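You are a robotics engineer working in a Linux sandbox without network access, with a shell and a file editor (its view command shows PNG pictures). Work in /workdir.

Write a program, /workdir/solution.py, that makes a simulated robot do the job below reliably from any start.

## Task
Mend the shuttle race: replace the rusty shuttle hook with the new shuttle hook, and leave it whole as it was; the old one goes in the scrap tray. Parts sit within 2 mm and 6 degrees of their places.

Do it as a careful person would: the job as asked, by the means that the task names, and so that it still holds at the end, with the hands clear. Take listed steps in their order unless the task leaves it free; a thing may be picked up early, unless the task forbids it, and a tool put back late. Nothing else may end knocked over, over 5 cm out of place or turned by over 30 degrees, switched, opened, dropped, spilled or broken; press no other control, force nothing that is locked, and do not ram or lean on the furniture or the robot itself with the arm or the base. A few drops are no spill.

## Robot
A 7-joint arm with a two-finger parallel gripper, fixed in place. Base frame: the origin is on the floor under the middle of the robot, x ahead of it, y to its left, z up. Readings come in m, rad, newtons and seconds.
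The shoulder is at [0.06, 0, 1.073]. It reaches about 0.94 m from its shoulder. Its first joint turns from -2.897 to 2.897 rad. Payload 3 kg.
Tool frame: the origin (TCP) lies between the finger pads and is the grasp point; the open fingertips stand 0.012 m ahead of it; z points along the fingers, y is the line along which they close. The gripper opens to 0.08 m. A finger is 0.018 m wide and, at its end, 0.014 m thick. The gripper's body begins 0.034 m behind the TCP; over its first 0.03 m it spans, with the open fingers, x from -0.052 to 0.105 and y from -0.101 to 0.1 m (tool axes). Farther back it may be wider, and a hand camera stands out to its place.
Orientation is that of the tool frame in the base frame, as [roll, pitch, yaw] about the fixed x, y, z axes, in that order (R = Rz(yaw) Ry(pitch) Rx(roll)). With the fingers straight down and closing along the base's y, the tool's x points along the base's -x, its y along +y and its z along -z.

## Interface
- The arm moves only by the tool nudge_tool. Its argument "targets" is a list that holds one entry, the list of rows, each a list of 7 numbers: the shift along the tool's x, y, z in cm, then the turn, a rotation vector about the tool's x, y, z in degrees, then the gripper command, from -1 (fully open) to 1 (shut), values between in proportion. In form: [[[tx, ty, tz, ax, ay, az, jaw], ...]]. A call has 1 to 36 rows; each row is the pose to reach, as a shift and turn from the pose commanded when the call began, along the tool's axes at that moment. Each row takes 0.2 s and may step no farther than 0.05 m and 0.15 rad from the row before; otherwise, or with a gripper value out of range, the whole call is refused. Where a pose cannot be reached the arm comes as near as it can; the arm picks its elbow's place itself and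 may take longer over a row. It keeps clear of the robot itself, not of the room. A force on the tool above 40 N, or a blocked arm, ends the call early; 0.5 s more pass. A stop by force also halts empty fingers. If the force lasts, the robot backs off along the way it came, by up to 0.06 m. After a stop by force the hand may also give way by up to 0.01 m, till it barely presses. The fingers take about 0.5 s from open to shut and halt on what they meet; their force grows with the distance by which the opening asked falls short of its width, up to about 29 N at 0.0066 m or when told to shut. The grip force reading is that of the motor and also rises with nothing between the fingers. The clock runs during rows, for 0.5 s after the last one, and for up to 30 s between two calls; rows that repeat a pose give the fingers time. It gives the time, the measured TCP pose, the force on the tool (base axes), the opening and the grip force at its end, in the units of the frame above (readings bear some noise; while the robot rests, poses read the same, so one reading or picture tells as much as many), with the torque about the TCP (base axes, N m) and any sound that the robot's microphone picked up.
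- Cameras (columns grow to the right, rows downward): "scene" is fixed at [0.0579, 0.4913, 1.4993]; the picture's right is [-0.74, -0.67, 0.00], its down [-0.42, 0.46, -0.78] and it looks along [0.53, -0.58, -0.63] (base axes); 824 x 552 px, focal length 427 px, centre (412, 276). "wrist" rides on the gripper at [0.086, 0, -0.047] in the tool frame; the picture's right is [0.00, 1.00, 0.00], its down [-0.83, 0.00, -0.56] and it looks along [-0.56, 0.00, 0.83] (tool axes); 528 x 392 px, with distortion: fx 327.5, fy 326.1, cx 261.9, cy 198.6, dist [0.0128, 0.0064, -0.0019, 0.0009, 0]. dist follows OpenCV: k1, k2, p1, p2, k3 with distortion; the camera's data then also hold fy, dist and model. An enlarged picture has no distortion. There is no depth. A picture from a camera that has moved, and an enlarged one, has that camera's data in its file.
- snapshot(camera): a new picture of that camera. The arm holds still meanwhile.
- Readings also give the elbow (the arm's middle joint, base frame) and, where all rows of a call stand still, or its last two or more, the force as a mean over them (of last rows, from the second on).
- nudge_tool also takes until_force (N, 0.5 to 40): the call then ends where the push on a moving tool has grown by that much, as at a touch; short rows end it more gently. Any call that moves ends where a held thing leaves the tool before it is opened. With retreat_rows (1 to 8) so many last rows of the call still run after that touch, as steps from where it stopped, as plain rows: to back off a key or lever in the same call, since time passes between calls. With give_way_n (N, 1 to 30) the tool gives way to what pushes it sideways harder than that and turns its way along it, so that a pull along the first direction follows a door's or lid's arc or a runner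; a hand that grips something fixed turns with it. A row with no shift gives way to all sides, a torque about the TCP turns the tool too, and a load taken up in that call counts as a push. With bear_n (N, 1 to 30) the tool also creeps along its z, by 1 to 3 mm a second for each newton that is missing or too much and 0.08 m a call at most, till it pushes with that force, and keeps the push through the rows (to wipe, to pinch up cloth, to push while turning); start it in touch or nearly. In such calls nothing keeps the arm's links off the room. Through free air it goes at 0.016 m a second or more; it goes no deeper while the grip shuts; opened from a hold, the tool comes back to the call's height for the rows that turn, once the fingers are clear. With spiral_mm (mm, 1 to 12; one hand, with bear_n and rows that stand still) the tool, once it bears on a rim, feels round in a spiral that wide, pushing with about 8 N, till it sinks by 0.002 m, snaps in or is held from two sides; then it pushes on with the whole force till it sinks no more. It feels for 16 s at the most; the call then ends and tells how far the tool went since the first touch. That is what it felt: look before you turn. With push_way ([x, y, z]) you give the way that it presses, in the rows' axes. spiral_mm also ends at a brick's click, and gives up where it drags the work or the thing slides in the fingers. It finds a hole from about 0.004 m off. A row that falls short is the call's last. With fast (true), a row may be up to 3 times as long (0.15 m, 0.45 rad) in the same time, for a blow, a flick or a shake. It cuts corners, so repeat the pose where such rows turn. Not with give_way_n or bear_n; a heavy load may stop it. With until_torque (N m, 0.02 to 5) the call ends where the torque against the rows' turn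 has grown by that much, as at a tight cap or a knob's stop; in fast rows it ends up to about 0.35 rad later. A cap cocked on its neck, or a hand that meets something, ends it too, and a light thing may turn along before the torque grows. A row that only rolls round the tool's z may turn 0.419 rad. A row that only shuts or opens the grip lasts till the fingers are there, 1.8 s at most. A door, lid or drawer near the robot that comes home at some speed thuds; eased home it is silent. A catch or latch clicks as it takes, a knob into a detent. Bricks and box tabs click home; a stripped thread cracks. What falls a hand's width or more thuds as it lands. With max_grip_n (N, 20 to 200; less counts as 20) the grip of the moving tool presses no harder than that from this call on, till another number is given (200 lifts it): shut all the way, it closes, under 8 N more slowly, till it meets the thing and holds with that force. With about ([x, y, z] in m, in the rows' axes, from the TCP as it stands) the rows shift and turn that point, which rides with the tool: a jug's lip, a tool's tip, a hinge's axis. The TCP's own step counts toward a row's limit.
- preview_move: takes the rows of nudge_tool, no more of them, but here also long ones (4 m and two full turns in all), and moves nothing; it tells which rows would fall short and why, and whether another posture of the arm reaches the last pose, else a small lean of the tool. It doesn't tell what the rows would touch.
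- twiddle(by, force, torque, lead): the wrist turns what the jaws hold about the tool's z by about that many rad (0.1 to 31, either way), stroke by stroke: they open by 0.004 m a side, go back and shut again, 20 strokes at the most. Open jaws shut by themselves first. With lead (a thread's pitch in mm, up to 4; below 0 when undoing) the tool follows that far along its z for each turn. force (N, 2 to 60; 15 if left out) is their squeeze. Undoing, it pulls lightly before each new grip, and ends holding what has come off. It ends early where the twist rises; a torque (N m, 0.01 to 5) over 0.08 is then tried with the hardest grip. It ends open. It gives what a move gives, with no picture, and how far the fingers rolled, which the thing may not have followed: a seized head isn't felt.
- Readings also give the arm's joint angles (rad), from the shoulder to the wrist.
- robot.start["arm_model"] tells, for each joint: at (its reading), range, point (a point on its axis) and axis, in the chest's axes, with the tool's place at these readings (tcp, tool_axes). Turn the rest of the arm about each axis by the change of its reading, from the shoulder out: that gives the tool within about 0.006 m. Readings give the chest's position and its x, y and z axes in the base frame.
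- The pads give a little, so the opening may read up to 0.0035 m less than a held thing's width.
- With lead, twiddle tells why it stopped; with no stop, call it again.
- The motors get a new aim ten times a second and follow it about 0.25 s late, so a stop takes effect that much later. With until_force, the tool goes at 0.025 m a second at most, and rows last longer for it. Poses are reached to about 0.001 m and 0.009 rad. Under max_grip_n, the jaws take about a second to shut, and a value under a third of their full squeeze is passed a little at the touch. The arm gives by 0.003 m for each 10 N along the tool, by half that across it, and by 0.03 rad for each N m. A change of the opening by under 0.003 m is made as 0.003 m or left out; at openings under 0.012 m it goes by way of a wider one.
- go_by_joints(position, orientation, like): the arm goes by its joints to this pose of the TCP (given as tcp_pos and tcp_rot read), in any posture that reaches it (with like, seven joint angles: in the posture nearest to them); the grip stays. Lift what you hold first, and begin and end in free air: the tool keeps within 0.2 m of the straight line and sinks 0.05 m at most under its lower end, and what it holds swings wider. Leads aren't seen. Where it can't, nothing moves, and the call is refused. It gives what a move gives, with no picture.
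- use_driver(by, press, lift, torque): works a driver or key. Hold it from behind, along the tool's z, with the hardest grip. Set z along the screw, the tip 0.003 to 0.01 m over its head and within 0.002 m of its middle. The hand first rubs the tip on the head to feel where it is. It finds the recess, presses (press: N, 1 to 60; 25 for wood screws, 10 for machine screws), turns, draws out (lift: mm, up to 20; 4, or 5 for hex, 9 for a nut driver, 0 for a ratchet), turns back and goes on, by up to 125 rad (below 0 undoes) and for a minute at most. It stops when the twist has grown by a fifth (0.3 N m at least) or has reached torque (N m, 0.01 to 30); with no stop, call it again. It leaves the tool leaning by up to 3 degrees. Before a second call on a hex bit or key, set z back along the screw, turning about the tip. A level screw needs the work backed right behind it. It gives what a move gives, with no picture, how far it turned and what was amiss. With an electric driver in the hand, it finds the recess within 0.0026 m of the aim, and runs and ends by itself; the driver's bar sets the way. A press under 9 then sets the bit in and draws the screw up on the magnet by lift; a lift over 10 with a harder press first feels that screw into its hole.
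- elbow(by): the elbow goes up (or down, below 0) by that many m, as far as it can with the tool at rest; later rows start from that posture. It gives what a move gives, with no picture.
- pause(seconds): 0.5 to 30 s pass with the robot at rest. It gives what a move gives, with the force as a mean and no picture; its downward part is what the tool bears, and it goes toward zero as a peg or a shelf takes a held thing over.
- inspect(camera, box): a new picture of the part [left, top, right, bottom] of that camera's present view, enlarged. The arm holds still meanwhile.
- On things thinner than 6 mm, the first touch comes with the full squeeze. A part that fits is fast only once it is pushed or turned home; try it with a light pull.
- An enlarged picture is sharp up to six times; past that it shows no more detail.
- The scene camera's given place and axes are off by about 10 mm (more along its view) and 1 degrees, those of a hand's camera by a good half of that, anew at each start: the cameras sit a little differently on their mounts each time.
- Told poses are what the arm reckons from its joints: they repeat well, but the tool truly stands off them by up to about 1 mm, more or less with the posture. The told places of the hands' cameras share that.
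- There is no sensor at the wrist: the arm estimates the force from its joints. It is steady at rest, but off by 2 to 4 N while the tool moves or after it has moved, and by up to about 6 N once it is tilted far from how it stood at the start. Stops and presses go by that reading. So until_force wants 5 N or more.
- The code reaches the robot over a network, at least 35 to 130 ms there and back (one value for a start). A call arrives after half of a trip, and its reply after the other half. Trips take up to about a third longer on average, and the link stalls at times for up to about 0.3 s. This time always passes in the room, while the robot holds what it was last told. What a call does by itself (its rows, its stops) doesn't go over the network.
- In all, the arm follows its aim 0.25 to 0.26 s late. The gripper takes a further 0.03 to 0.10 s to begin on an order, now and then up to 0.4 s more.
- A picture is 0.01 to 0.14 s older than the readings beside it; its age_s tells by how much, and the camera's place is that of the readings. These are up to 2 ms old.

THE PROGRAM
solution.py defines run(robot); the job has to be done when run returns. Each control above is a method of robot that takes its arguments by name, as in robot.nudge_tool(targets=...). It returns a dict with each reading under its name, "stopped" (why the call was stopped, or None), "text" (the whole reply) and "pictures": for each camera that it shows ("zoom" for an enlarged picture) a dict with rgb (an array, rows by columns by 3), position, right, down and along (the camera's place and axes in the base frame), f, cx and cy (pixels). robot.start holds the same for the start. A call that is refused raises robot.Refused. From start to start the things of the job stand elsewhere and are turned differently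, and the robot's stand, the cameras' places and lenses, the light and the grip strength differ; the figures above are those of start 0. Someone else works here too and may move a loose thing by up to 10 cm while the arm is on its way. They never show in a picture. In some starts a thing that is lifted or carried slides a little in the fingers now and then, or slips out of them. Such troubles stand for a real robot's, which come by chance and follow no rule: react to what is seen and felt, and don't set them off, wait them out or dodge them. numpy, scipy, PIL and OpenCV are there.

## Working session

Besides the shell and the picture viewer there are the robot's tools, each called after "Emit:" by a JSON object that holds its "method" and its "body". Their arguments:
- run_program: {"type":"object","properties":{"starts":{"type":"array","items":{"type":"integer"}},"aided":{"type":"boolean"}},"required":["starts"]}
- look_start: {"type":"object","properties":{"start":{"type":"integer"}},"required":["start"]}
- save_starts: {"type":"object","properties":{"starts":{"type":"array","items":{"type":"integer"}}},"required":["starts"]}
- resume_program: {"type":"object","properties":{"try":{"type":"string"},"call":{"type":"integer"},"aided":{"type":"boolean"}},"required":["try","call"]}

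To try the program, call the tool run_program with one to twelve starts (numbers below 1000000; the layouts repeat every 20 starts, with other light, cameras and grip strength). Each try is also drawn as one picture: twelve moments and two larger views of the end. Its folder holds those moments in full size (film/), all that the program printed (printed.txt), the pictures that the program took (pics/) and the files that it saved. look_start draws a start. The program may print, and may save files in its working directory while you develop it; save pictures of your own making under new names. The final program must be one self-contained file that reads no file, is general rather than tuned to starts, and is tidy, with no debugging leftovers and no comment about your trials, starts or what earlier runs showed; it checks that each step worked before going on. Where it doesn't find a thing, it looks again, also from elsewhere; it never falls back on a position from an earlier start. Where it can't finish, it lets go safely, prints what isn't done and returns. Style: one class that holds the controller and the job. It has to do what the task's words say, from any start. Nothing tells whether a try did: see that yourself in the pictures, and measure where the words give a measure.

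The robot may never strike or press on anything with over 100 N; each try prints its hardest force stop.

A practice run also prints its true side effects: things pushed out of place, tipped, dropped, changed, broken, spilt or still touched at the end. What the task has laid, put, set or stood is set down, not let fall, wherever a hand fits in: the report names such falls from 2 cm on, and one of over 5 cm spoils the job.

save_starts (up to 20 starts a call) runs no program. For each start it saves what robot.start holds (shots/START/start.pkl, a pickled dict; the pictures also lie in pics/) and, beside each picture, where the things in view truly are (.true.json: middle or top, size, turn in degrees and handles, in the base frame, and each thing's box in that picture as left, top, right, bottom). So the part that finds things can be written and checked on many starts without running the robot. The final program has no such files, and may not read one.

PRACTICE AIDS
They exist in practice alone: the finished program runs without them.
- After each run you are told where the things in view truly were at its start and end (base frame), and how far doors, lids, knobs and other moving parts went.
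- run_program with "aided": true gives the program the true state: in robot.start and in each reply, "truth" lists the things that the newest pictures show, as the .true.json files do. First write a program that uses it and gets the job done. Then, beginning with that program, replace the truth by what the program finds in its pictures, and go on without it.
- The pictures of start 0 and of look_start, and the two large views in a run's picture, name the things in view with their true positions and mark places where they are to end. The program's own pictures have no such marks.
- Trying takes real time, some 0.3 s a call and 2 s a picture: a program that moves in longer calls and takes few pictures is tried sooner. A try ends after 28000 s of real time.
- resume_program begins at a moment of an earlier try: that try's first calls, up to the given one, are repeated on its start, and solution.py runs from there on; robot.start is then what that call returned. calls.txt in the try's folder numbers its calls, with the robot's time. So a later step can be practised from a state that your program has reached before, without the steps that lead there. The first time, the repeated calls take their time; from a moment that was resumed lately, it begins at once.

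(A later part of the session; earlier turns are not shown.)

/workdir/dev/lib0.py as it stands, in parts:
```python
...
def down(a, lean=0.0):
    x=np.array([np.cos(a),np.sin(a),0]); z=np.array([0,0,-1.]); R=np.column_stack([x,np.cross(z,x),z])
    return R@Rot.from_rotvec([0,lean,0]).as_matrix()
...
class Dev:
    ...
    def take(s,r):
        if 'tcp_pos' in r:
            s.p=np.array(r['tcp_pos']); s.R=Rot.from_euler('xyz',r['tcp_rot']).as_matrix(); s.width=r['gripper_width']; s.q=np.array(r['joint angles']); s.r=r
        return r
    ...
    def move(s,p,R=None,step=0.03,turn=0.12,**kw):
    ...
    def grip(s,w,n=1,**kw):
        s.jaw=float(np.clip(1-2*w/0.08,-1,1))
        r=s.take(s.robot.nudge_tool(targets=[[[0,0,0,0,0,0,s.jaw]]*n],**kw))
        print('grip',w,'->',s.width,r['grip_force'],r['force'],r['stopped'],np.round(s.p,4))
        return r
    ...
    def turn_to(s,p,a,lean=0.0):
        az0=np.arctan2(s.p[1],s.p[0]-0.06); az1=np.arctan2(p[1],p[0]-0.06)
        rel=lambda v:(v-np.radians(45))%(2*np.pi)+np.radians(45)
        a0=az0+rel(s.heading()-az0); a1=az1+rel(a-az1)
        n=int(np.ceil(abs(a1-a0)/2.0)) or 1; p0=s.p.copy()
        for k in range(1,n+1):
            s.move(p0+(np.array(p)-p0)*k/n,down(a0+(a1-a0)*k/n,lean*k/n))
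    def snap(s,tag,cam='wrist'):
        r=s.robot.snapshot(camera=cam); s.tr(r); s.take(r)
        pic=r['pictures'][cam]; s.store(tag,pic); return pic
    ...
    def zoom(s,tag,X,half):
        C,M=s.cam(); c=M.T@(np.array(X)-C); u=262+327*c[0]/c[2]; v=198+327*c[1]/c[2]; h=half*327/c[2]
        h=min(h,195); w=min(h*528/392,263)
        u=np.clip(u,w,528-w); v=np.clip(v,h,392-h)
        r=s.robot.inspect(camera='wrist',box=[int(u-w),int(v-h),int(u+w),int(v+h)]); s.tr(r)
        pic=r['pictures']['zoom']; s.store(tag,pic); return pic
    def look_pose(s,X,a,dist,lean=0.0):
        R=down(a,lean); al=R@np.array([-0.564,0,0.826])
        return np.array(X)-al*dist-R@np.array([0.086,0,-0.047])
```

Emit:
{"method": "run_program", "body": {"starts": [11], "aided": true}}

```text
start 11: the program ran to its end; ended at 26 s after 24 calls; force stops 0; side effects: none; picture: runs/004_start11/film.png
truly, at the start (base frame, m): race block middle [0.118, 0.701, 0.804], turned 93.0 degrees; new shuttle hook middle [0.253, 0.655, 0.784], turned -87.0 degrees; race ring middle [0.118, 0.701, 0.816], turned 93.0 degrees; bobbin case middle [0.106, 0.7, 0.823], turned 93.0 degrees; rusty shuttle hook middle [0.114, 0.7, 0.82], turned 93.0 degrees; race scrap top [0.151, 0.547, 0.781], turned -30.0 degrees; scrap tray middle [0.151, 0.547, 0.787], turned -30.0 degrees; thread spool middle [-0.006, 0.566, 0.809], turned -88.0 degrees; thread spool middle [-0.054, 0.518, 0.809], turned -9.0 degrees; thread spool middle [-0.006, 0.614, 0.809], turned -136.0 degrees; thread spool middle [-0.054, 0.566, 0.809], turned -171.0 degrees; spool rack middle [-0.03, 0.59, 0.798], turned -90.0 degrees
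truly, at the end (base frame, m): race block middle [0.118, 0.701, 0.804], turned 93.0 degrees; new shuttle hook middle [0.253, 0.655, 0.784], turned -87.0 degrees; race ring middle [0.118, 0.701, 0.816], turned 93.0 degrees; bobbin case middle [0.106, 0.7, 0.823], turned 93.0 degrees; rusty shuttle hook middle [0.114, 0.7, 0.82], turned 93.0 degrees; scrap tray middle [0.151, 0.547, 0.787], turned -30.0 degrees; thread spool middle [-0.006, 0.566, 0.809], turned -88.0 degrees; spool rack middle [-0.03, 0.59, 0.798], turned -90.0 degrees; tailor's chalk middle [-0.019, 0.78, 0.778], turned -70.0 degrees; thread spool middle [-0.054, 0.518, 0.809], turned -9.0 degrees; button middle [-0.138, 0.657, 0.777], turned -34.0 degrees; leaflet middle [0.181, 1.088, 0.908], turned 90.0 degrees; button dish middle [-0.15, 0.76, 0.79], turned -90.0 degrees
8, 0.045], 'yaw': -171.0, 'tilt': 0, 'foot_top_z': [0.787, 0.832]}, {'name': 'spool rack', 'centre': [-0.03, 0.59, 0.798], 'size': [0.2, 0.1, 0.047], 'yaw': -90.0, 'tilt': 0, 'foot_top_z': [0.775, 0.822]}]
move [0.2051 0.5268 1.0103] err mm [ 0.1 -0.1 -0. ] deg [-0.01  0.32  0.28] F [-1.8, -0.7, -0.1] w 0.0799 q [ 1.27  0.06  0.03  2.15  0.    0.92 -0.3 ] 
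move [0.1729 0.7039 0.9795] err mm [0.9 0.5 0. ] deg [-0.19 -0.41 -0.19] F [-1.2, -2.6, -0.3] w 0.0799 q [ 1.25  0.61  0.21  1.44 -0.14  1.11 -1.7 ] 
taken dict_keys(['stopped', 'text', 'taken', 'truth', 'pictures'])
move [0.1166 0.7009 0.8969] err mm [-0.2 -0.   0.2] deg [ 0.21 -0.1  -0.42] F [-0.8, -1.1, 0.0] w 0.0799 q [ 1.34  0.67  0.19  1.56 -0.15  0.92 -1.61] 
taken dict_keys(['stopped', 'text', 'taken', 'truth', 'pictures'])
move [0.1179 0.7024 0.8969] err mm [0.4 0.5 0. ] deg [-0.02  0.32  0.08] F [-0.3, -0.2, -0.2] w 0.0799 q [ 1.55  0.67 -0.08  1.54  0.07  0.93 -0.18] 
taken dict_keys(['stopped', 'text', 'taken', 'truth', 'pictures'])
move [0.1194 0.7011 0.8969] err mm [ 0.1 -0.4  0.2] deg [-0.09 -0.    0.19] F [-2.0, -0.8, -1.1] w 0.0799 q [ 1.77  0.7  -0.35  1.55  0.27  0.94  1.28] 
taken dict_keys(['stopped', 'text', 'taken', 'truth', 'pictures'])
time: 15.6
tcp_pos: [0.1195, 0.7007, 0.8971]
tcp_rot: [-3.14, 0.0, -3.086]
force: [-2.0, -0.8, -1.1]
ft_torque: [0.01, -0.18, 0.01]
gripper_width: 0.0799
grip_force: 0.0
joint angles: [1.77, 0.698, -0.349, 1.55, 0.274, 0.944, 1.278]
elbow: [0.0361, 0.263, 1.2649]
joints allow a turn about the tool's z of: [1.047, -5.411]
chest position: [0.0002, 0.0001, 1.0729]
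chest axes: [[1.0, 0.0, 0.0], [0.0, 1.0, 0.0], [0.0, 0.0, 1.0]] dict_keys(['stopped', 'text', 'time', 'tcp_pos', 'tcp_rot', 'force', 'ft_torque', 'gripper_width', 'grip_force', 'joint angles', 'elbow', "joints allow a turn about the tool's z of", 'chest position', 'chest axes', 'truth', 'pictures'])
move [0.1195 0.7007 0.9471] err mm [-0.3  0.  -0.1] deg [0.06 0.   0.23] F [-0.5, 0.0, -1.0] w 0.0799 q [ 1.8   0.64 -0.39  1.52  0.26  1.03  1.28] 
move [0.2375 0.6542 0.8857] err mm [-0.6  0.2  0.4] deg [0.02 0.12 0.01] F [-1.1, -0.6, 0.3] w 0.0799 q [ 1.64  0.64 -0.38  1.68  0.3   0.87  1.08] 
move [0.2538 0.6395 0.8857] err mm [ 0.1 -0.7  0.2] deg [ 0.02 -0.38 -0.03] F [-0.1, -0.1, -0.7] w 0.0799 q [ 1.39  0.58 -0.13  1.74  0.09  0.82 -0.4 ] 
move [0.2685 0.6558 0.8857] err mm [ 0.8 -0.  -1. ] deg [ 0.03  0.06 -0.02] F [-1.1, 0.3, -0.4] w 0.0799 q [ 1.12  0.64  0.17  1.64 -0.13  0.87 -1.86]
```

```bash
cd /workdir; ls runs/004_start11; cat > dev/mont.py <<'E'
import sys,pickle,numpy as np,cv2,os
from PIL import Image
out=sys.argv[1]; cols=int(sys.argv[2]); W=int(sys.argv[3]); ims=[]
for f in sys.argv[4:]:
    a=pickle.load(open(f,'rb'))['pic']['rgb'] if f.endswith('.pkl') else np.array(Image.open(f).convert('RGB'))
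    H=int(W*392/528)
    k=min(W/a.shape[1],H/a.shape[0]); a=cv2.resize(a,None,fx=k,fy=k,interpolation=cv2.INTER_CUBIC if k>1 else cv2.INTER_AREA)
    c=np.zeros((H,W,3),np.uint8); c[:a.shape[0],:a.shape[1]]=a[:H,:W]
    cv2.putText(c,'/'.join(f.split('/')[-2:])[-34:],(4,14),0,0.45,(255,255,0),1); ims.append(c)
while len(ims)%cols: ims.append(np.zeros_like(ims[0]))
Image.fromarray(np.vstack([np.hstack(ims[i:i+cols]) for i in range(0,len(ims),cols)])).save(out)
E
python3 dev/mont.py dev/a.png 2 800 runs/004_start11/v00{2,3,6,9}*.pkl;  python3 dev/mont.py dev/b.png 2 800 runs/004_start11/v0{08,10,11,05}*.pkl
```

```text
calls.txt
film
film.png
pics
printed.txt
solution.py
v001_full.pkl
v002_z.pkl
v003_full.pkl
v004_z.pkl
v005_full.pkl
v006_z.pkl
v007_full.pkl
v008_z.pkl
v009_h.pkl
v010_h.pkl
v011_h.pkl
```

View /workdir/dev/a.png

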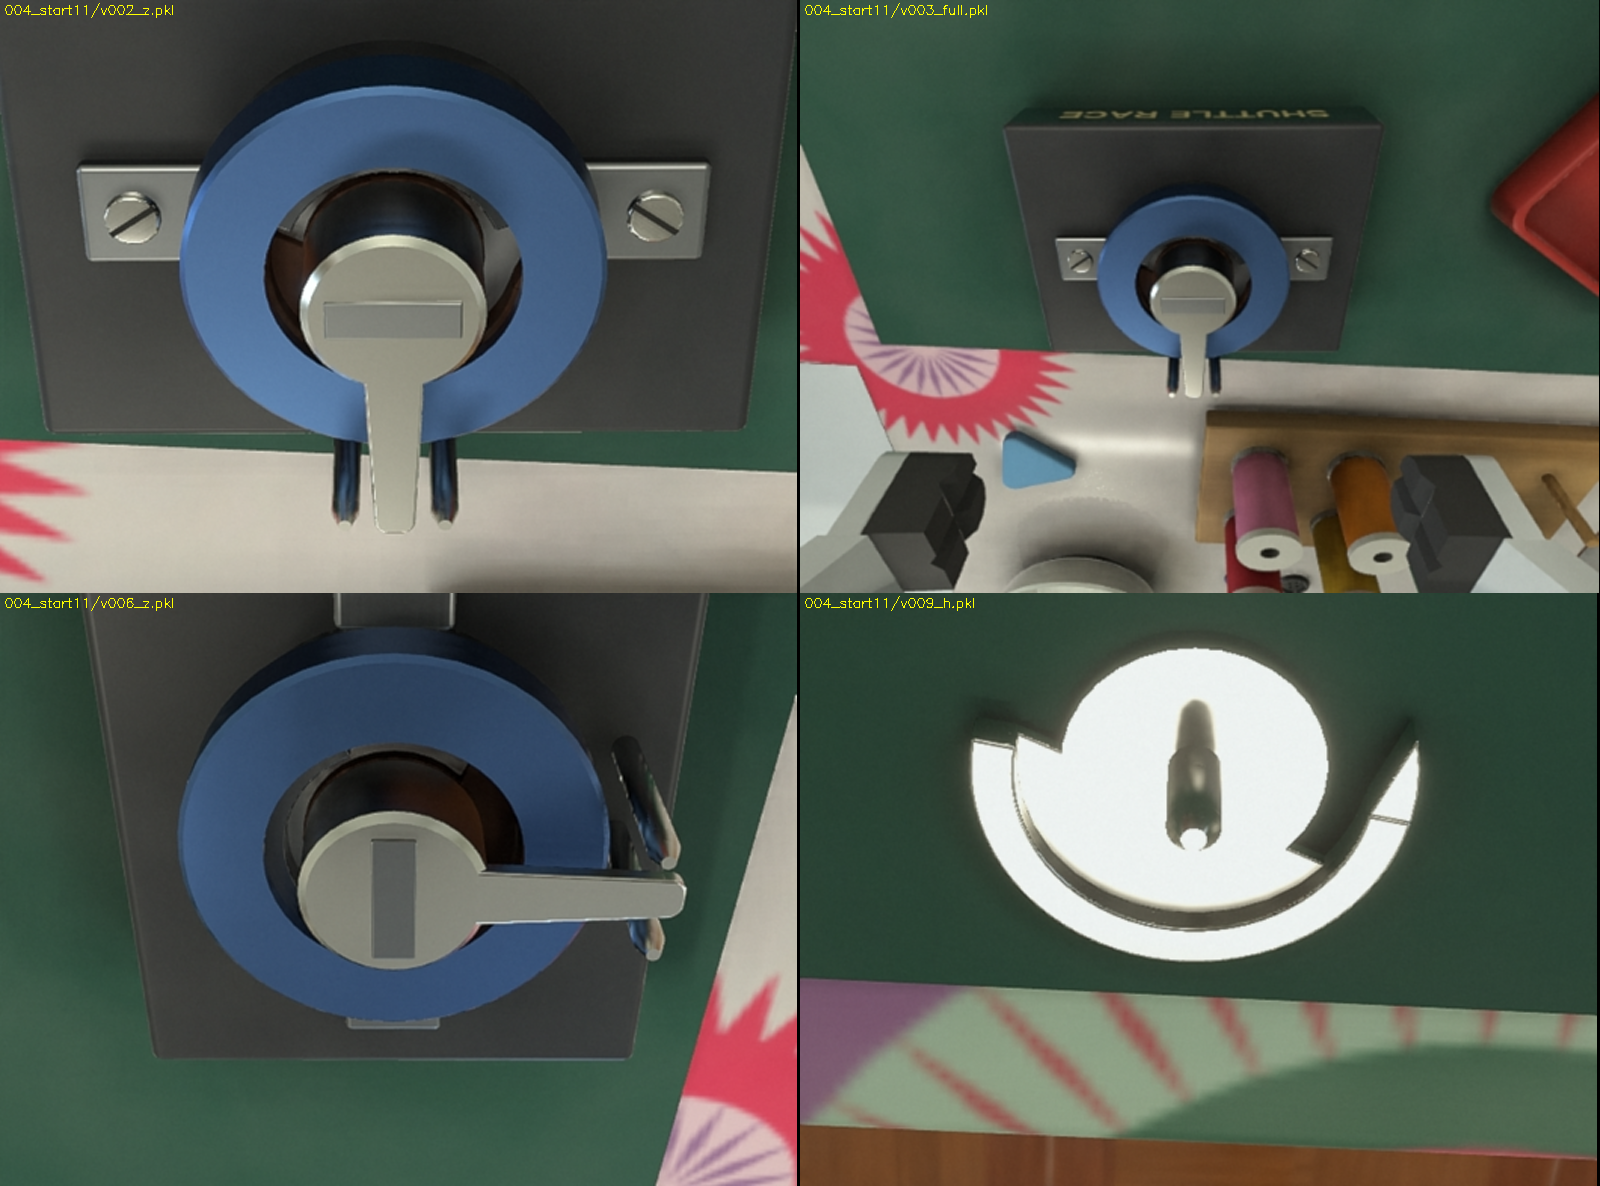

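View /workdir/dev/b.png

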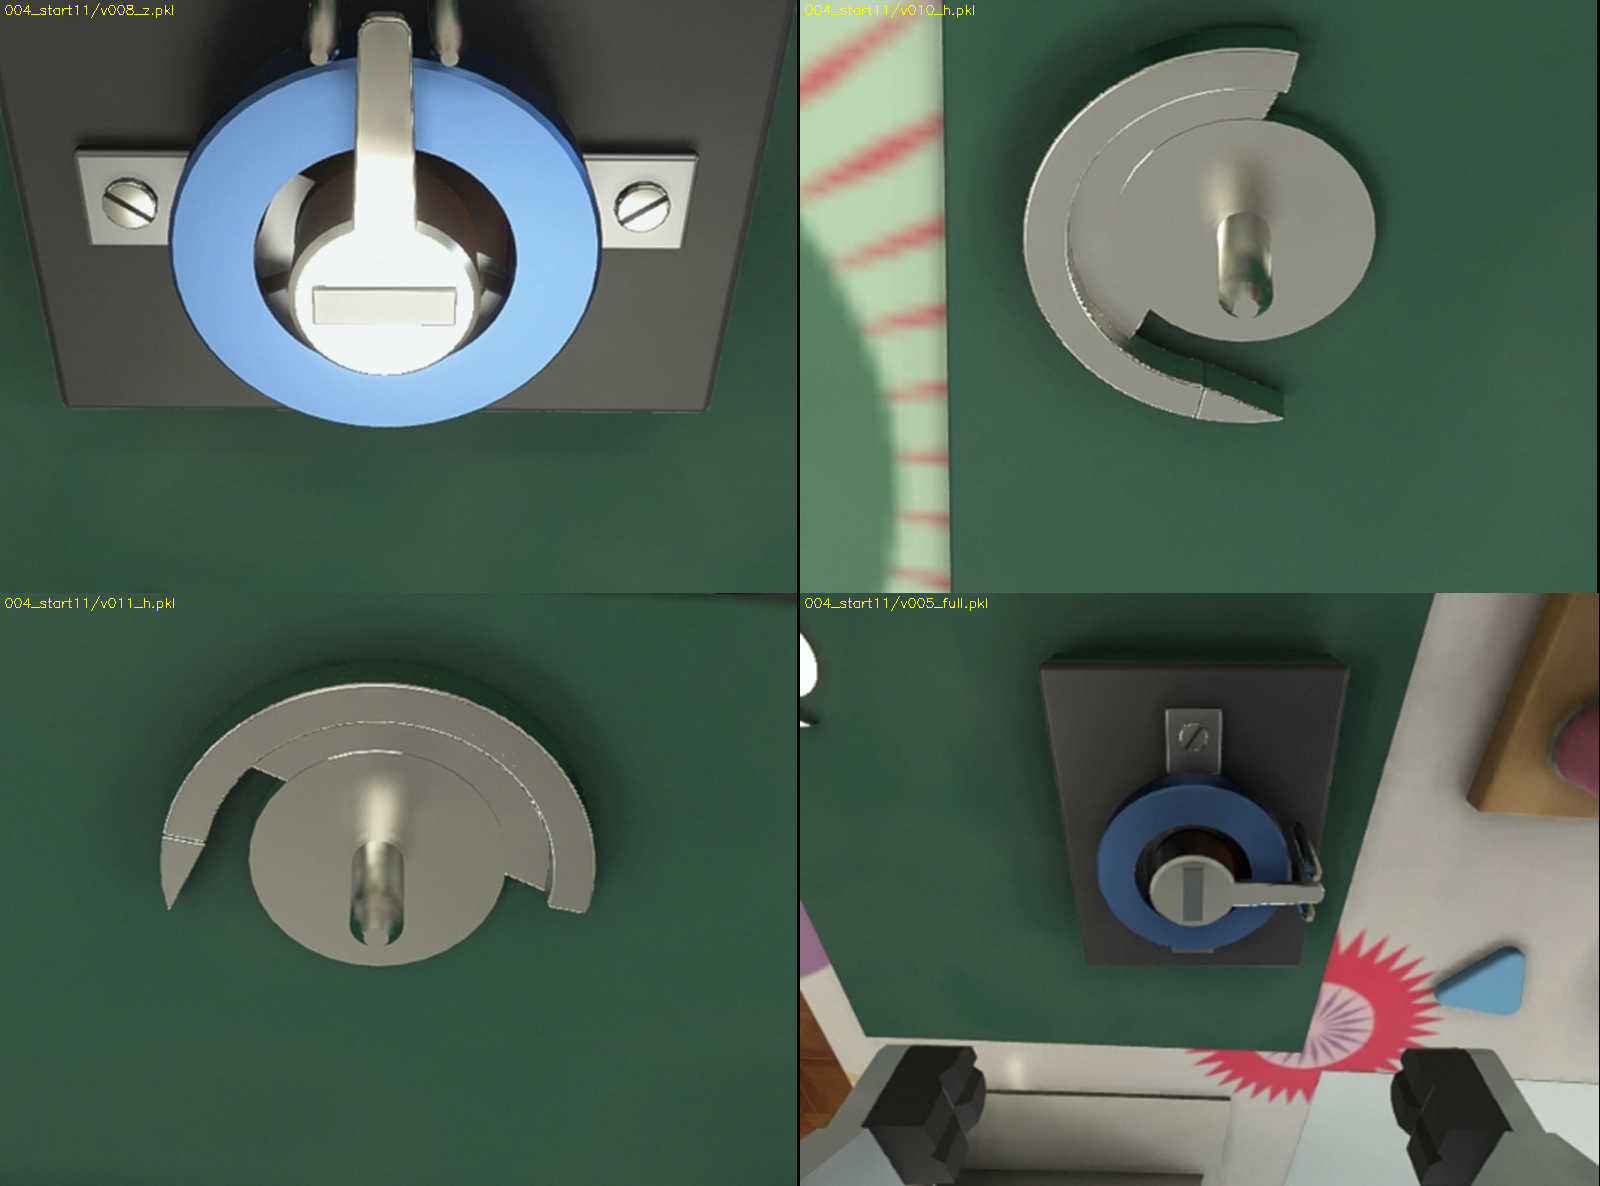

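```bash
cd /workdir; cat > dev/e2.py <<'E'
def run(robot):
    s=Dev(robot)
    b=s.truth['race block']; B=np.array([*b['centre'][:2],0.82]); psi=np.radians(b['yaw'])
    a=psi-np.pi/2; R=down(a)
    P=lambda z,X=B:np.array([X[0],X[1],z])
    def go(p,**k):
        s.move(p,R,**k); s.move(p,R)
    def views(tag,X=B,half=0.035,das=(0,-90,-180)):
        s.grip(0.08,3)
        for da in das:
            s.turn_to(s.look_pose(X,a+np.radians(da),0.15),a+np.radians(da)); s.zoom(tag,X,half)
        s.turn_to(P(0.9),a)
    s.jaw=-1
    s.turn_to(P(0.95),a); go(P(0.9))
    s.zoom('finger',s.p+s.R@[0,0.04,0],0.015)
    s.grip(0.0,4); s.zoom('shut',s.p,0.02); s.snap('shut')
    s.grip(0.042,3)
    go(P(0.835),step=0.015); s.snap('precase')
    s.grip(0.0,4); s.zoom('case_grip',B,0.03)
    s.move(P(0.86),R,step=0.005); s.zoom('case_up',s.p-[0,0,0.02],0.03); s.move(P(0.89),R)
    C=np.array([0.225,0.755,0.78]); go(P(0.89,C)); go(P(0.81,C),step=0.02)
    s.move(P(0.785,C),R,step=0.002,until_force=6); print(s.r['text']); s.zoom('case_down',C,0.03)
    s.grip(0.042,3); s.move(P(0.9,C),R)
    views('bobbin')
    print(s.truth)
E
cat dev/lib0.py dev/e2.py > solution.py
```

```text
(no output)
```

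Emit:
{"method": "run_program", "body": {"starts": [11], "aided": true}}

```text
start 11: the program ran to its end; ended at 46 s after 34 calls; force stops 0; side effects: none; picture: runs/005_start11/film.png
truly, at the start (base frame, m): race block middle [0.118, 0.701, 0.804], turned 93.0 degrees; new shuttle hook middle [0.253, 0.655, 0.784], turned -87.0 degrees; race ring middle [0.118, 0.701, 0.816], turned 93.0 degrees; bobbin case middle [0.106, 0.7, 0.823], turned 93.0 degrees; rusty shuttle hook middle [0.114, 0.7, 0.82], turned 93.0 degrees; race scrap top [0.151, 0.547, 0.781], turned -30.0 degrees; scrap tray middle [0.151, 0.547, 0.787], turned -30.0 degrees; thread spool middle [-0.006, 0.566, 0.809], turned -88.0 degrees; thread spool middle [-0.054, 0.518, 0.809], turned -9.0 degrees; thread spool middle [-0.006, 0.614, 0.809], turned -136.0 degrees; thread spool middle [-0.054, 0.566, 0.809], turned -171.0 degrees; spool rack middle [-0.03, 0.59, 0.798], turned -90.0 degrees
truly, at the end (base frame, m): race block middle [0.118, 0.7, 0.804], turned 93.0 degrees; new shuttle hook middle [0.253, 0.655, 0.784], turned -87.0 degrees; green bobbin middle [0.119, 0.701, 0.821], turned 94.0 degrees; race ring middle [0.118, 0.7, 0.816], turned 93.0 degrees; bobbin case middle [0.214, 0.754, 0.785], turned 93.0 degrees; rusty shuttle hook middle [0.114, 0.7, 0.82], turned 94.0 degrees; race scrap top [0.151, 0.547, 0.781], turned -30.0 degrees; thread spool middle [-0.006, 0.662, 0.809], turned 18.0 degrees; thread spool middle [-0.006, 0.614, 0.809], turned -136.0 degrees; scrap tray middle [0.151, 0.547, 0.787], turned -30.0 degrees; thread spool middle [-0.054, 0.662, 0.809], turned 135.0 degrees; tailor's chalk middle [-0.019, 0.78,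 0.778], turned -70.0 degrees; thread spool middle [-0.006, 0.566, 0.809], turned -88.0 degrees; thread spool middle [-0.054, 0.614, 0.809], turned -127.0 degrees; spool rack middle [-0.03, 0.59, 0.798], turned -90.0 degrees; thread spool middle [-0.054, 0.566, 0.809], turned -171.0 degrees
 q [ 1.28  0.68  0.25  1.56 -0.2   0.93 -1.58] 
move [0.1179 0.7024 0.8969] err mm [-0.6  0.8  0.3] deg [0.27 0.34 0.2 ] F [-1.0, -1.0, -0.4] w 0.0799 q [ 1.52  0.67 -0.04  1.55  0.04  0.92 -0.16] 
move [0.1194 0.7011 0.8969] err mm [-0.1 -0.4 -0.3] deg [-0.2  -0.18 -0.1 ] F [-0.9, -0.9, -0.4] w 0.0799 q [ 1.74  0.69 -0.31  1.55  0.24  0.94  1.3 ] 
move [0.1186 0.7008 0.8983] err mm [ 0.5  0.5 -0.2] deg [ 0.01 -0.21 -0.04] F [-0.3, 0.3, -0.2] w 0.0799 q [ 1.51  0.66 -0.03  1.56  0.02  0.92 -0.15] 
move [0.118 0.701 0.9  ] err mm [-0.4  0.   0.2] deg [0.2  0.18 0.09] F [-1.5, -0.2, -1.0] w 0.0799 q [ 1.3   0.67  0.23  1.56 -0.17  0.93 -1.61] 
{'race block': {'name': 'race block', 'centre': [0.118, 0.7, 0.804], 'size': [0.11, 0.085, 0.055], 'yaw': 93.0, 'tilt': 0, 'foot_top_z': [0.777, 0.832]}, 'new shuttle hook': {'name': 'new shuttle hook', 'centre': [0.253, 0.655, 0.784], 'size': [0.042, 0.033, 0.014], 'yaw': -87.0, 'tilt': 0, 'foot_top_z': [0.777, 0.792]}, 'race ring': {'name': 'race ring', 'centre': [0.118, 0.7, 0.816], 'size': [0.058, 0.058, 0.01], 'yaw': 93.0, 'tilt': 0, 'foot_top_z': [0.811, 0.821]}, 'bobbin case': {'name': 'bobbin case', 'centre': [0.214, 0.754, 0.785], 'size': [0.025, 0.049, 0.015], 'yaw': 93.0, 'tilt': 0, 'foot_top_z': [0.777, 0.792]}, 'rusty shuttle hook': {'name': 'rusty shuttle hook', 'centre': [0.114, 0.7, 0.82], 'size': [0.042, 0.033, 0.014], 'yaw': 94.0, 'tilt': 0, 'foot_top_z': [0.813, 0.828]}, 'race scrap': {'name': 'race scrap', 'top': [0.151, 0.547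, 0.781], 'size': [0.079, 0.069], 'yaw': -30.0}, 'scrap tray': {'name': 'scrap tray', 'centre': [0.151, 0.547, 0.787], 'size': [0.085, 0.075, 0.02], 'yaw': -30.0, 'tilt': 0, 'foot_top_z': [0.777, 0.797]}, 'thread spool': {'name': 'thread spool', 'centre': [-0.054, 0.566, 0.809], 'size': [0.028, 0.028, 0.045], 'yaw': -171.0, 'tilt': 0, 'foot_top_z': [0.787, 0.832]}, 'spool rack': {'name': 'spool rack', 'centre': [-0.03, 0.59, 0.798], 'size': [0.2, 0.1, 0.047], 'yaw': -90.0, 'tilt': 0, 'foot_top_z': [0.775, 0.822]}, "tailor's chalk": {'name': "tailor's chalk", 'centre': [-0.019, 0.78, 0.778], 'size': [0.041, 0.038, 0.007], 'yaw': -70.0, 'tilt': 0, 'foot_top_z': [0.775, 0.782]}, 'green bobbin': {'name': 'green bobbin', 'centre': [0.119, 0.701, 0.821], 'size': [0.021, 0.02, 0.012], 'yaw': 94.0, 'tilt': 0, 'foot_top_z': [0.815, 0.827]}, 'leaflet': {'name': 'leaflet', 'centre': [0.181, 1.088, 0.908], 'size': [0.42, 0.193, 0.265], 'yaw': 90.0, 'tilt': 0, 'foot_top_z': [0.775, 1.04]}}
```

```bash
cd /workdir; head -42 runs/005_start11/printed.txt | cut -c1-170; python3 dev/mont.py dev/a.png 3 560 runs/005_start11/v0{01,02,03,05,06,07,08,09,10}*.pkl
```

```text
move [0.1776 0.5254 0.9956] err mm [-0.   0.1 -0.2] deg [-0.12  0.03  0.05] F [-1.6, -0.6, -0.3] w 0.0799 q [ 1.3   0.06  0.05  2.2  -0.    0.88 -0.24] 
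move [0.118 0.701 0.95 ] err mm [0.4 0.4 1.3] deg [-0.09 -0.06 -0.08] F [-1.4, -2.1, -1.5] w 0.0799 q [ 1.3   0.61  0.24  1.52 -0.16  1.03 -1.61] 
move [0.118 0.701 0.9  ] err mm [ 0.  -0.3 -1.1] deg [ 0.38 -0.1  -0.19] F [-0.7, -1.0, -0.1] w 0.0799 q [ 1.32  0.67  0.2   1.56 -0.16  0.92 -1.61] 
move [0.118 0.701 0.9  ] err mm [0.1 0.  0.5] deg [0.08 0.29 0.32] F [-0.8, -0.3, -1.1] w 0.0799 q [ 1.32  0.67  0.21  1.55 -0.15  0.93 -1.62] 
grip 0.0 -> 0.0 25.1 [-0.8, -0.2, -1.1] None [0.1181 0.7009 0.9003]
grip 0.042 -> 0.0423 0.0 [-0.8, -0.1, -1.1] None [0.1181 0.7009 0.9003]
move [0.118 0.701 0.835] err mm [0.1 0.6 0.8] deg [-0.32 -0.02 -0.19] F [-0.8, -0.6, -0.5] w 0.0423 q [ 1.33  0.78  0.2   1.54 -0.19  0.84 -1.6 ] 
move [0.118 0.701 0.835] err mm [-0.3 -0.5 -0.9] deg [-0.08 -0.29  0.21] F [-0.8, -0.7, -1.2] w 0.0423 q [ 1.33  0.78  0.2   1.56 -0.19  0.83 -1.6 ] 
grip 0.0 -> 0.0239 33.2 [-1.0, -0.6, -1.5] None [0.1174 0.7007 0.834 ]
move [0.118 0.701 0.86 ] err mm [ 1.  -0.2  0.2] deg [-0.11  0.28  0.32] F [-1.2, -0.8, -2.2] w 0.0239 q [ 1.31  0.74  0.21  1.56 -0.18  0.87 -1.61] 
move [0.118 0.701 0.89 ] err mm [-0.2 -0.2  1.4] deg [ 0.21 -0.1  -0.19] F [0.1, 1.0, -1.5] w 0.0239 q [ 1.31  0.68  0.22  1.56 -0.18  0.91 -1.6 ] 
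move [0.225 0.755 0.89 ] err mm [-0.7  0.5 -0.1] deg [ 0.04 -0.11  0.04] F [-1.4, -0.2, -0.8] w 0.0239 q [ 1.25  0.95  0.18  1.08 -0.16  1.12 -1.77] 
move [0.225 0.755 0.89 ] err mm [-0.4  0.3 -0.8] deg [ 0.04 -0.11  0.04] F [-0.8, -0.3, -0.8] w 0.0239 q [ 1.25  0.95  0.18  1.08 -0.16  1.12 -1.77] 
move [0.225 0.755 0.81 ] err mm [ 0.  -0.3  0.2] deg [-0.2  -0.12 -0.14] F [-2.0, -0.8, -0.4] w 0.0239 q [ 1.25  1.08  0.18  1.06 -0.18  1.02 -1.76] 
move [0.225 0.755 0.81 ] err mm [ 0.1 -0.5 -0.1] deg [-0.21 -0.01 -0.14] F [-2.0, -0.8, -0.7] w 0.0239 q [ 1.25  1.08  0.18  1.06 -0.18  1.02 -1.76] 
move [0.225 0.755 0.785] err mm [ 0.5 -0.4 11. ] deg [0.08 0.29 0.38] F [-1.8, -0.3, 0.2] w 0.0239 q [ 1.24  1.1   0.18  1.06 -0.18  0.99 -1.77] stopped in row 9: the for
time: 26.4
tcp_pos: [0.2255, 0.7546, 0.796]
tcp_rot: [-3.14, 0.005, 0.059]
force: [-1.8, -0.3, 0.2]
ft_torque: [-0.06, -0.27, -0.02]
gripper_width: 0.0239
grip_force: 32.5
joint angles: [1.244, 1.101, 0.18, 1.061, -0.185, 0.993, -1.773]
elbow: [0.148, 0.306, 1.144]
joints allow a turn about the tool's z of: [4.189, -2.094]
chest position: [0.0002, 0.0001, 1.0729]
chest axes: [[1.0, 0.0, 0.0], [0.0, 1.0, 0.0], [0.0, 0.0, 1.0]]
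stopped in row 9: the force on the tool changed by as much as was asked; the commanded pose now lies on the row's line, as far along as the tool got
grip 0.042 -> 0.0419 0.0 [-1.8, -0.3, 0.4] None [0.2255 0.7547 0.7959]
move [0.225 0.755 0.9  ] err mm [ 0.   0.3 -0.5] deg [-0.2  -0.07 -0.08] F [-1.7, -0.3, -1.4] w 0.0419 q [ 1.23  0.94  0.2   1.07 -0.18  1.14 -1.76] 
grip 0.08 -> 0.0799 0.1 [-1.7, -0.4, -1.1] None [0.2251 0.7555 0.8998]
move [0.1166 0.7009 0.8969] err mm [ 0.1 -0.7 -0.3] deg [ 0.11 -0.28 -0.19] F [1.1, -0.1, -0.9] w 0.0799 q [ 1.28  0.68  0.25  1.56 -0.2   0.93 -1.58] 
move [0.1179 0.7024 0.8969] err mm [-0.6  0.8  0.3] deg [0.27 0.34 0.2 ] F [-1.0, -1.0, -0.4] w 0.0799 q [ 1.52  0.67 -0.04  1.55  0.04  0.92 -0.16] 
move [0.1194 0.7011 0.8969] err mm [-0.1 -0.4 -0.3] deg [-0.2  -0.18 -0.1 ] F [-0.9, -0.9, -0.4] w 0.0799 q [ 1.74  0.69 -0.31  1.55  0.24  0.94  1.3 ] 
move [0.1186 0.7008 0.8983] err mm [ 0.5  0.5 -0.2] deg [ 0.01 -0.21 -0.04] F [-0.3, 0.3, -0.2] w 0.0799 q [ 1.51  0.66 -0.03  1.56  0.02  0.92 -0.15] 
move [0.118 0.701 0.9  ] err mm [-0.4  0.   0.2] deg [0.2  0.18 0.09] F [-1.5, -0.2, -1.0] w 0.0799 q [ 1.3   0.67  0.23  1.56 -0.17  0.93 -1.61] 
{'race block': {'name': 'race block', 'centre': [0.118, 0.7, 0.804], 'size': [0.11, 0.085, 0.055], 'yaw': 93.0, 'tilt': 0, 'foot_top_z': [0.777, 0.832]}, 'new shuttle hoo
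```

View /workdir/dev/a.png

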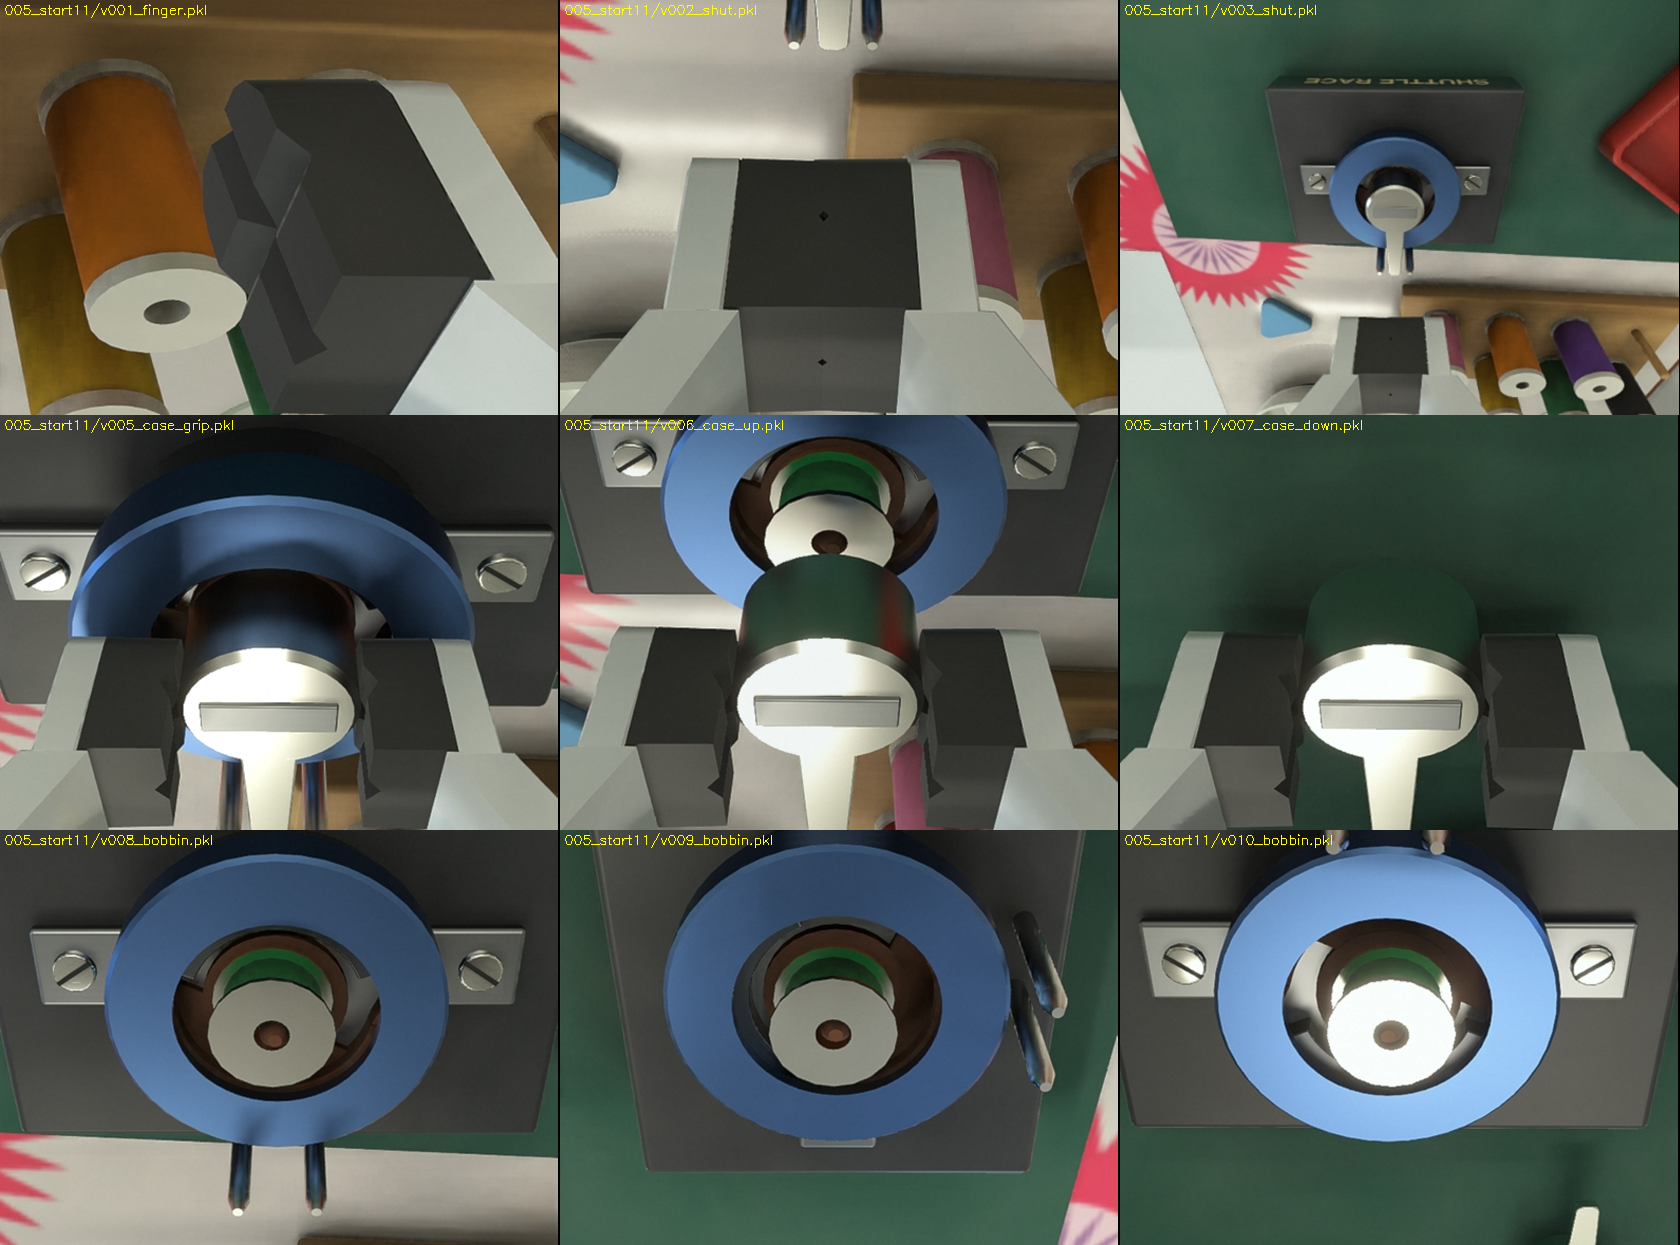

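```bash
cd /workdir; cat > dev/e3.py <<'E'
def run(robot):
    s=Dev(robot)
    B=np.array([0.1183,0.7005,0.82]); psi=np.radians(93)
    a=psi-np.pi/2; R=down(a)
    P=lambda z,X=B:np.array([X[0],X[1],z])
    def go(p,**k):
        s.move(p,R,**k)
    def views(tag,X=B,half=0.035,das=(0,-90,-180)):
        s.grip(0.08,3)
        for da in das:
            s.turn_to(s.look_pose(X,a+np.radians(da),0.15),a+np.radians(da)); s.zoom(tag,X,half)
        s.turn_to(P(0.9),a)
    p0=s.p.copy();R0=s.R.copy()
    for ax in range(3):
        out=[]
        for d in [0.03]*5+[-0.03]*8+[0.03]*3:
            row=[0.0]*6+[-1.0]; row[ax]=d
            s.take(robot.nudge_tool(targets=[[row]])); out.append(np.round(R0.T@(s.p-p0)*1000,1).tolist())
        print(ax,out)
    print(robot.preview_move(targets=[[[0,0,0,0,0,0,-1]]])['text'])
    print(robot.preview_move(targets=[[[-30,0,0,0,0,0,-1]]])['text'])
    s.grip(0.036,3); go(P(0.85)); go(P(0.834),step=0.005); s.grip(0.0,4); s.zoom('bob_grip',B,0.03)
    s.move(P(0.86),R,step=0.005); s.zoom('bob_up',s.p-[0,0,0.02],0.03); s.move(P(0.89),R)
    C=np.array([0.21,0.61,0.78]); go(P(0.89,C)); go(P(0.805,C),step=0.02)
    s.move(P(0.785,C),R,step=0.002,until_force=6); s.zoom('bob_down',C,0.03)
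    s.grip(0.036,3); s.move(P(0.9,C),R)
    s.grip(0.08,3); go(P(0.9)); go(P(0.85)); go(P(0.823),step=0.005); s.grip(0.0,4); s.zoom('ring_grip',B,0.04)
    s.move(P(0.86),R,step=0.005); s.zoom('ring_up',s.p-[0,0,0.02],0.04); s.move(P(0.89),R)
    C=np.array([0.225,0.69,0.78]); C=np.array([0.06,0.55,0.78]); go(P(0.89,C)); go(P(0.805,C),step=0.02)
    print(s.truth)
E
cat dev/lib0.py dev/e3.py > solution.py; python3 - <<'E'
import pickle,cv2,numpy as np
from PIL import Image
d=pickle.load(open('/workdir/shots/11/start.pkl','rb'));p=d['pictures']['scene']
xs=np.arange(-0.1,0.4,0.001);ys=np.arange(0.95,0.4,-0.001)
X,Y=np.meshgrid(xs,ys);P=np.stack([X,Y,0*X+0.777],-1)-p['position']
z=P@p['along'];u=p['cx']+p['f']*(P@p['right'])/z;v=p['cy']+p['f']*(P@p['down'])/z
im=cv2.remap(p['rgb'],u.astype('f4'),v.astype('f4'),cv2.INTER_CUBIC)
for k in range(0,550,50): im[k,::3]=255; 
for k in range(0,500,50): im[::3,k]=255
Image.fromarray(im).save('/workdir/dev/a.png')
E
```

```text
(no output)
```

View /workdir/dev/a.png

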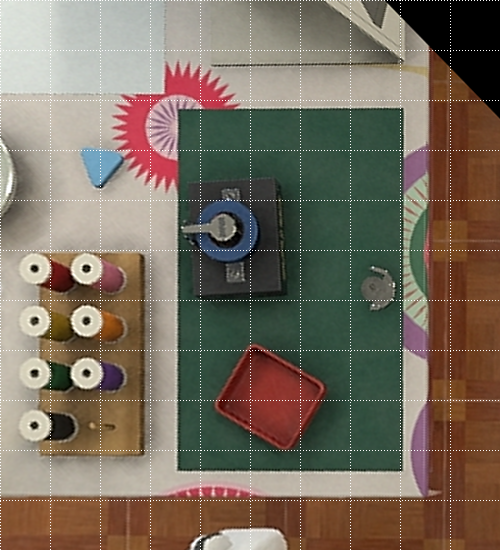

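```bash
cd /workdir; python3 - <<'E'
t=open('dev/e3.py').read()
t=t.replace("C=np.array([0.225,0.69,0.78]); C=np.array([0.06,0.55,0.78]); go(P(0.89,C)); go(P(0.805,C),step=0.02)\n",
"""C=np.array([0.243,0.53,0.78]); go(P(0.89,C)); go(P(0.805,C),step=0.02)
    s.move(P(0.785,C),R,step=0.002,until_force=6); s.zoom('ring_down',C,0.04)
    s.grip(0.08,3); s.move(P(0.9,C),R)
    views('rusty',half=0.03)
    s.grip(0.02,3); go(P(0.85)); go(P(0.832),step=0.005); s.grip(0.0,4); s.zoom('hook_grip',B,0.03)
    s.move(P(0.86),R,step=0.005); s.zoom('hook_up',s.p-[0,0,0.02],0.03); s.move(P(0.89),R)
    C=np.array([0.151,0.547,0.78]); go(P(0.89,C)); go(P(0.81,C),step=0.02)
    s.move(P(0.785,C),R,step=0.002,until_force=6); s.zoom('hook_down',C,0.03)
    s.grip(0.02,3); s.move(P(0.9,C),R)
    views('cup',half=0.03)
""")
open('dev/e3.py','w').write(t)
E
cat dev/lib0.py dev/e3.py > solution.py
```

```text
(no output)
```

Emit:
{"method": "resume_program", "body": {"try": "runs/005_start11", "call": 34, "aided": true}}

```text
start 11: the program ran to its end; ended at 172 s after 111 calls; force stops 0; side effects: none; picture: runs/006_start11/film.png
truly, at the start (base frame, m): race block middle [0.118, 0.701, 0.804], turned 93.0 degrees; new shuttle hook middle [0.253, 0.655, 0.784], turned -87.0 degrees; race ring middle [0.118, 0.701, 0.816], turned 93.0 degrees; bobbin case middle [0.106, 0.7, 0.823], turned 93.0 degrees; rusty shuttle hook middle [0.114, 0.7, 0.82], turned 93.0 degrees; race scrap top [0.151, 0.547, 0.781], turned -30.0 degrees; scrap tray middle [0.151, 0.547, 0.787], turned -30.0 degrees; thread spool middle [-0.006, 0.566, 0.809], turned -88.0 degrees; thread spool middle [-0.054, 0.518, 0.809], turned -9.0 degrees; thread spool middle [-0.006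, 0.614, 0.809], turned -136.0 degrees; thread spool middle [-0.054, 0.566, 0.809], turned -171.0 degrees; spool rack middle [-0.03, 0.59, 0.798], turned -90.0 degrees
truly, at the end (base frame, m): race block middle [0.118, 0.7, 0.804], turned 93.0 degrees; new shuttle hook middle [0.253, 0.655, 0.784], turned -87.0 degrees; green bobbin middle [0.211, 0.61, 0.783], turned 94.0 degrees; race ring middle [0.243, 0.53, 0.782], turned 93.0 degrees; bobbin case middle [0.214, 0.754, 0.785], turned 93.0 degrees; rusty shuttle hook middle [0.147, 0.547, 0.788], turned 94.0 degrees; race scrap top [0.151, 0.547, 0.781], turned -30.0 degrees; thread spool middle [-0.006, 0.662, 0.809], turned 18.0 degrees; thread spool middle [-0.006, 0.614, 0.809], turned -136.0 degrees; scrap tray middle [0.151, 0.547, 0.787], turned -30.0 degrees; thread spool middle [-0.054, 0.662, 0.809], turned 135.0 degrees; tailor's chalk middle [-0.019, 0.78, 0.778], turned -70.0 degrees; thread spool middle [-0.006, 0.566, 0.809], turned -88.0 degrees; thread spool middle [-0.054, 0.614, 0.809], turned -127.0 degrees; spool rack middle [-0.03, 0.59, 0.798], turned -90.0 degrees; thread spool middle [-0.054, 0.566, 0.809], turned -171.0 degrees
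 -1.4, -0.5] None [0.1519 0.5463 0.9003]
move [0.1169 0.7004 0.8969] err mm [-0.2  0.1 -0.3] deg [-0.1   0.11  0.09] F [0.5, 0.3, -0.7] w 0.0799 q [ 1.26  0.68  0.28  1.56 -0.22  0.93 -1.58] 
move [0.1182 0.7019 0.8969] err mm [-0.   0.6  0.3] deg [-0.    0.02 -0.32] F [-1.7, -0.2, -0.1] w 0.0799 q [ 1.49  0.67 -0.    1.55  0.    0.92 -0.13] 
move [0.1197 0.7006 0.8969] err mm [-0.3 -0.1  0.4] deg [0.02 0.   0.13] F [-1.9, -0.5, -0.1] w 0.0799 q [ 1.71  0.68 -0.27  1.55  0.22  0.93  1.31] 
move [0.1188 0.7005 0.8986] err mm [ 0.   0.1 -0.6] deg [ 0.01 -0.21  0.13] F [-1.7, -1.0, -0.3] w 0.0799 q [ 1.48  0.66  0.01  1.56 -0.01  0.92 -0.13] 
move [0.1183 0.7005 0.9   ] err mm [ 0.8 -0.3  0.2] deg [0.09 0.   0.21] F [-1.5, 0.6, -0.4] w 0.0799 q [ 1.27  0.68  0.27  1.56 -0.21  0.93 -1.6 ] 
{'race block': {'name': 'race block', 'centre': [0.118, 0.7, 0.804], 'size': [0.11, 0.085, 0.055], 'yaw': 93.0, 'tilt': 0, 'foot_top_z': [0.777, 0.832]}, 'new shuttle hook': {'name': 'new shuttle hook', 'centre': [0.253, 0.655, 0.784], 'size': [0.042, 0.033, 0.014], 'yaw': -87.0, 'tilt': 0, 'foot_top_z': [0.777, 0.792]}, 'race ring': {'name': 'race ring', 'centre': [0.243, 0.53, 0.782], 'size': [0.058, 0.058, 0.01], 'yaw': 93.0, 'tilt': 0, 'foot_top_z': [0.777, 0.787]}, 'bobbin case': {'name': 'bobbin case', 'centre': [0.214, 0.754, 0.785], 'size': [0.025, 0.049, 0.015], 'yaw': 93.0, 'tilt': 0, 'foot_top_z': [0.777, 0.792]}, 'rusty shuttle hook': {'name': 'rusty shuttle hook', 'centre': [0.147, 0.547, 0.788], 'size': [0.042, 0.033, 0.014], 'yaw': 94.0, 'tilt': 0, 'foot_top_z': [0.781, 0.795]}, 'race scrap': {'name': 'race scrap', 'top': [0.151, 0.547, 0.781], 'size': [0.079, 0.069], 'yaw': -30.0}, 'thread spool': {'name': 'thread spool', 'centre': [-0.054, 0.518, 0.809], 'size': [0.028, 0.028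, 0.045], 'yaw': -9.0, 'tilt': 0, 'foot_top_z': [0.787, 0.832]}, 'scrap tray': {'name': 'scrap tray', 'centre': [0.151, 0.547, 0.787], 'size': [0.085, 0.075, 0.02], 'yaw': -30.0, 'tilt': 0, 'foot_top_z': [0.777, 0.797]}, "tailor's chalk": {'name': "tailor's chalk", 'centre': [-0.019, 0.78, 0.778], 'size': [0.041, 0.038, 0.007], 'yaw': -70.0, 'tilt': 0, 'foot_top_z': [0.775, 0.782]}, 'spool rack': {'name': 'spool rack', 'centre': [-0.03, 0.59, 0.798], 'size': [0.2, 0.1, 0.047], 'yaw': -90.0, 'tilt': 0, 'foot_top_z': [0.775, 0.822]}, 'green bobbin': {'name': 'green bobbin', 'centre': [0.211, 0.61, 0.783], 'size': [0.021, 0.02, 0.012], 'yaw': 94.0, 'tilt': 0, 'foot_top_z': [0.777, 0.789]}}
```

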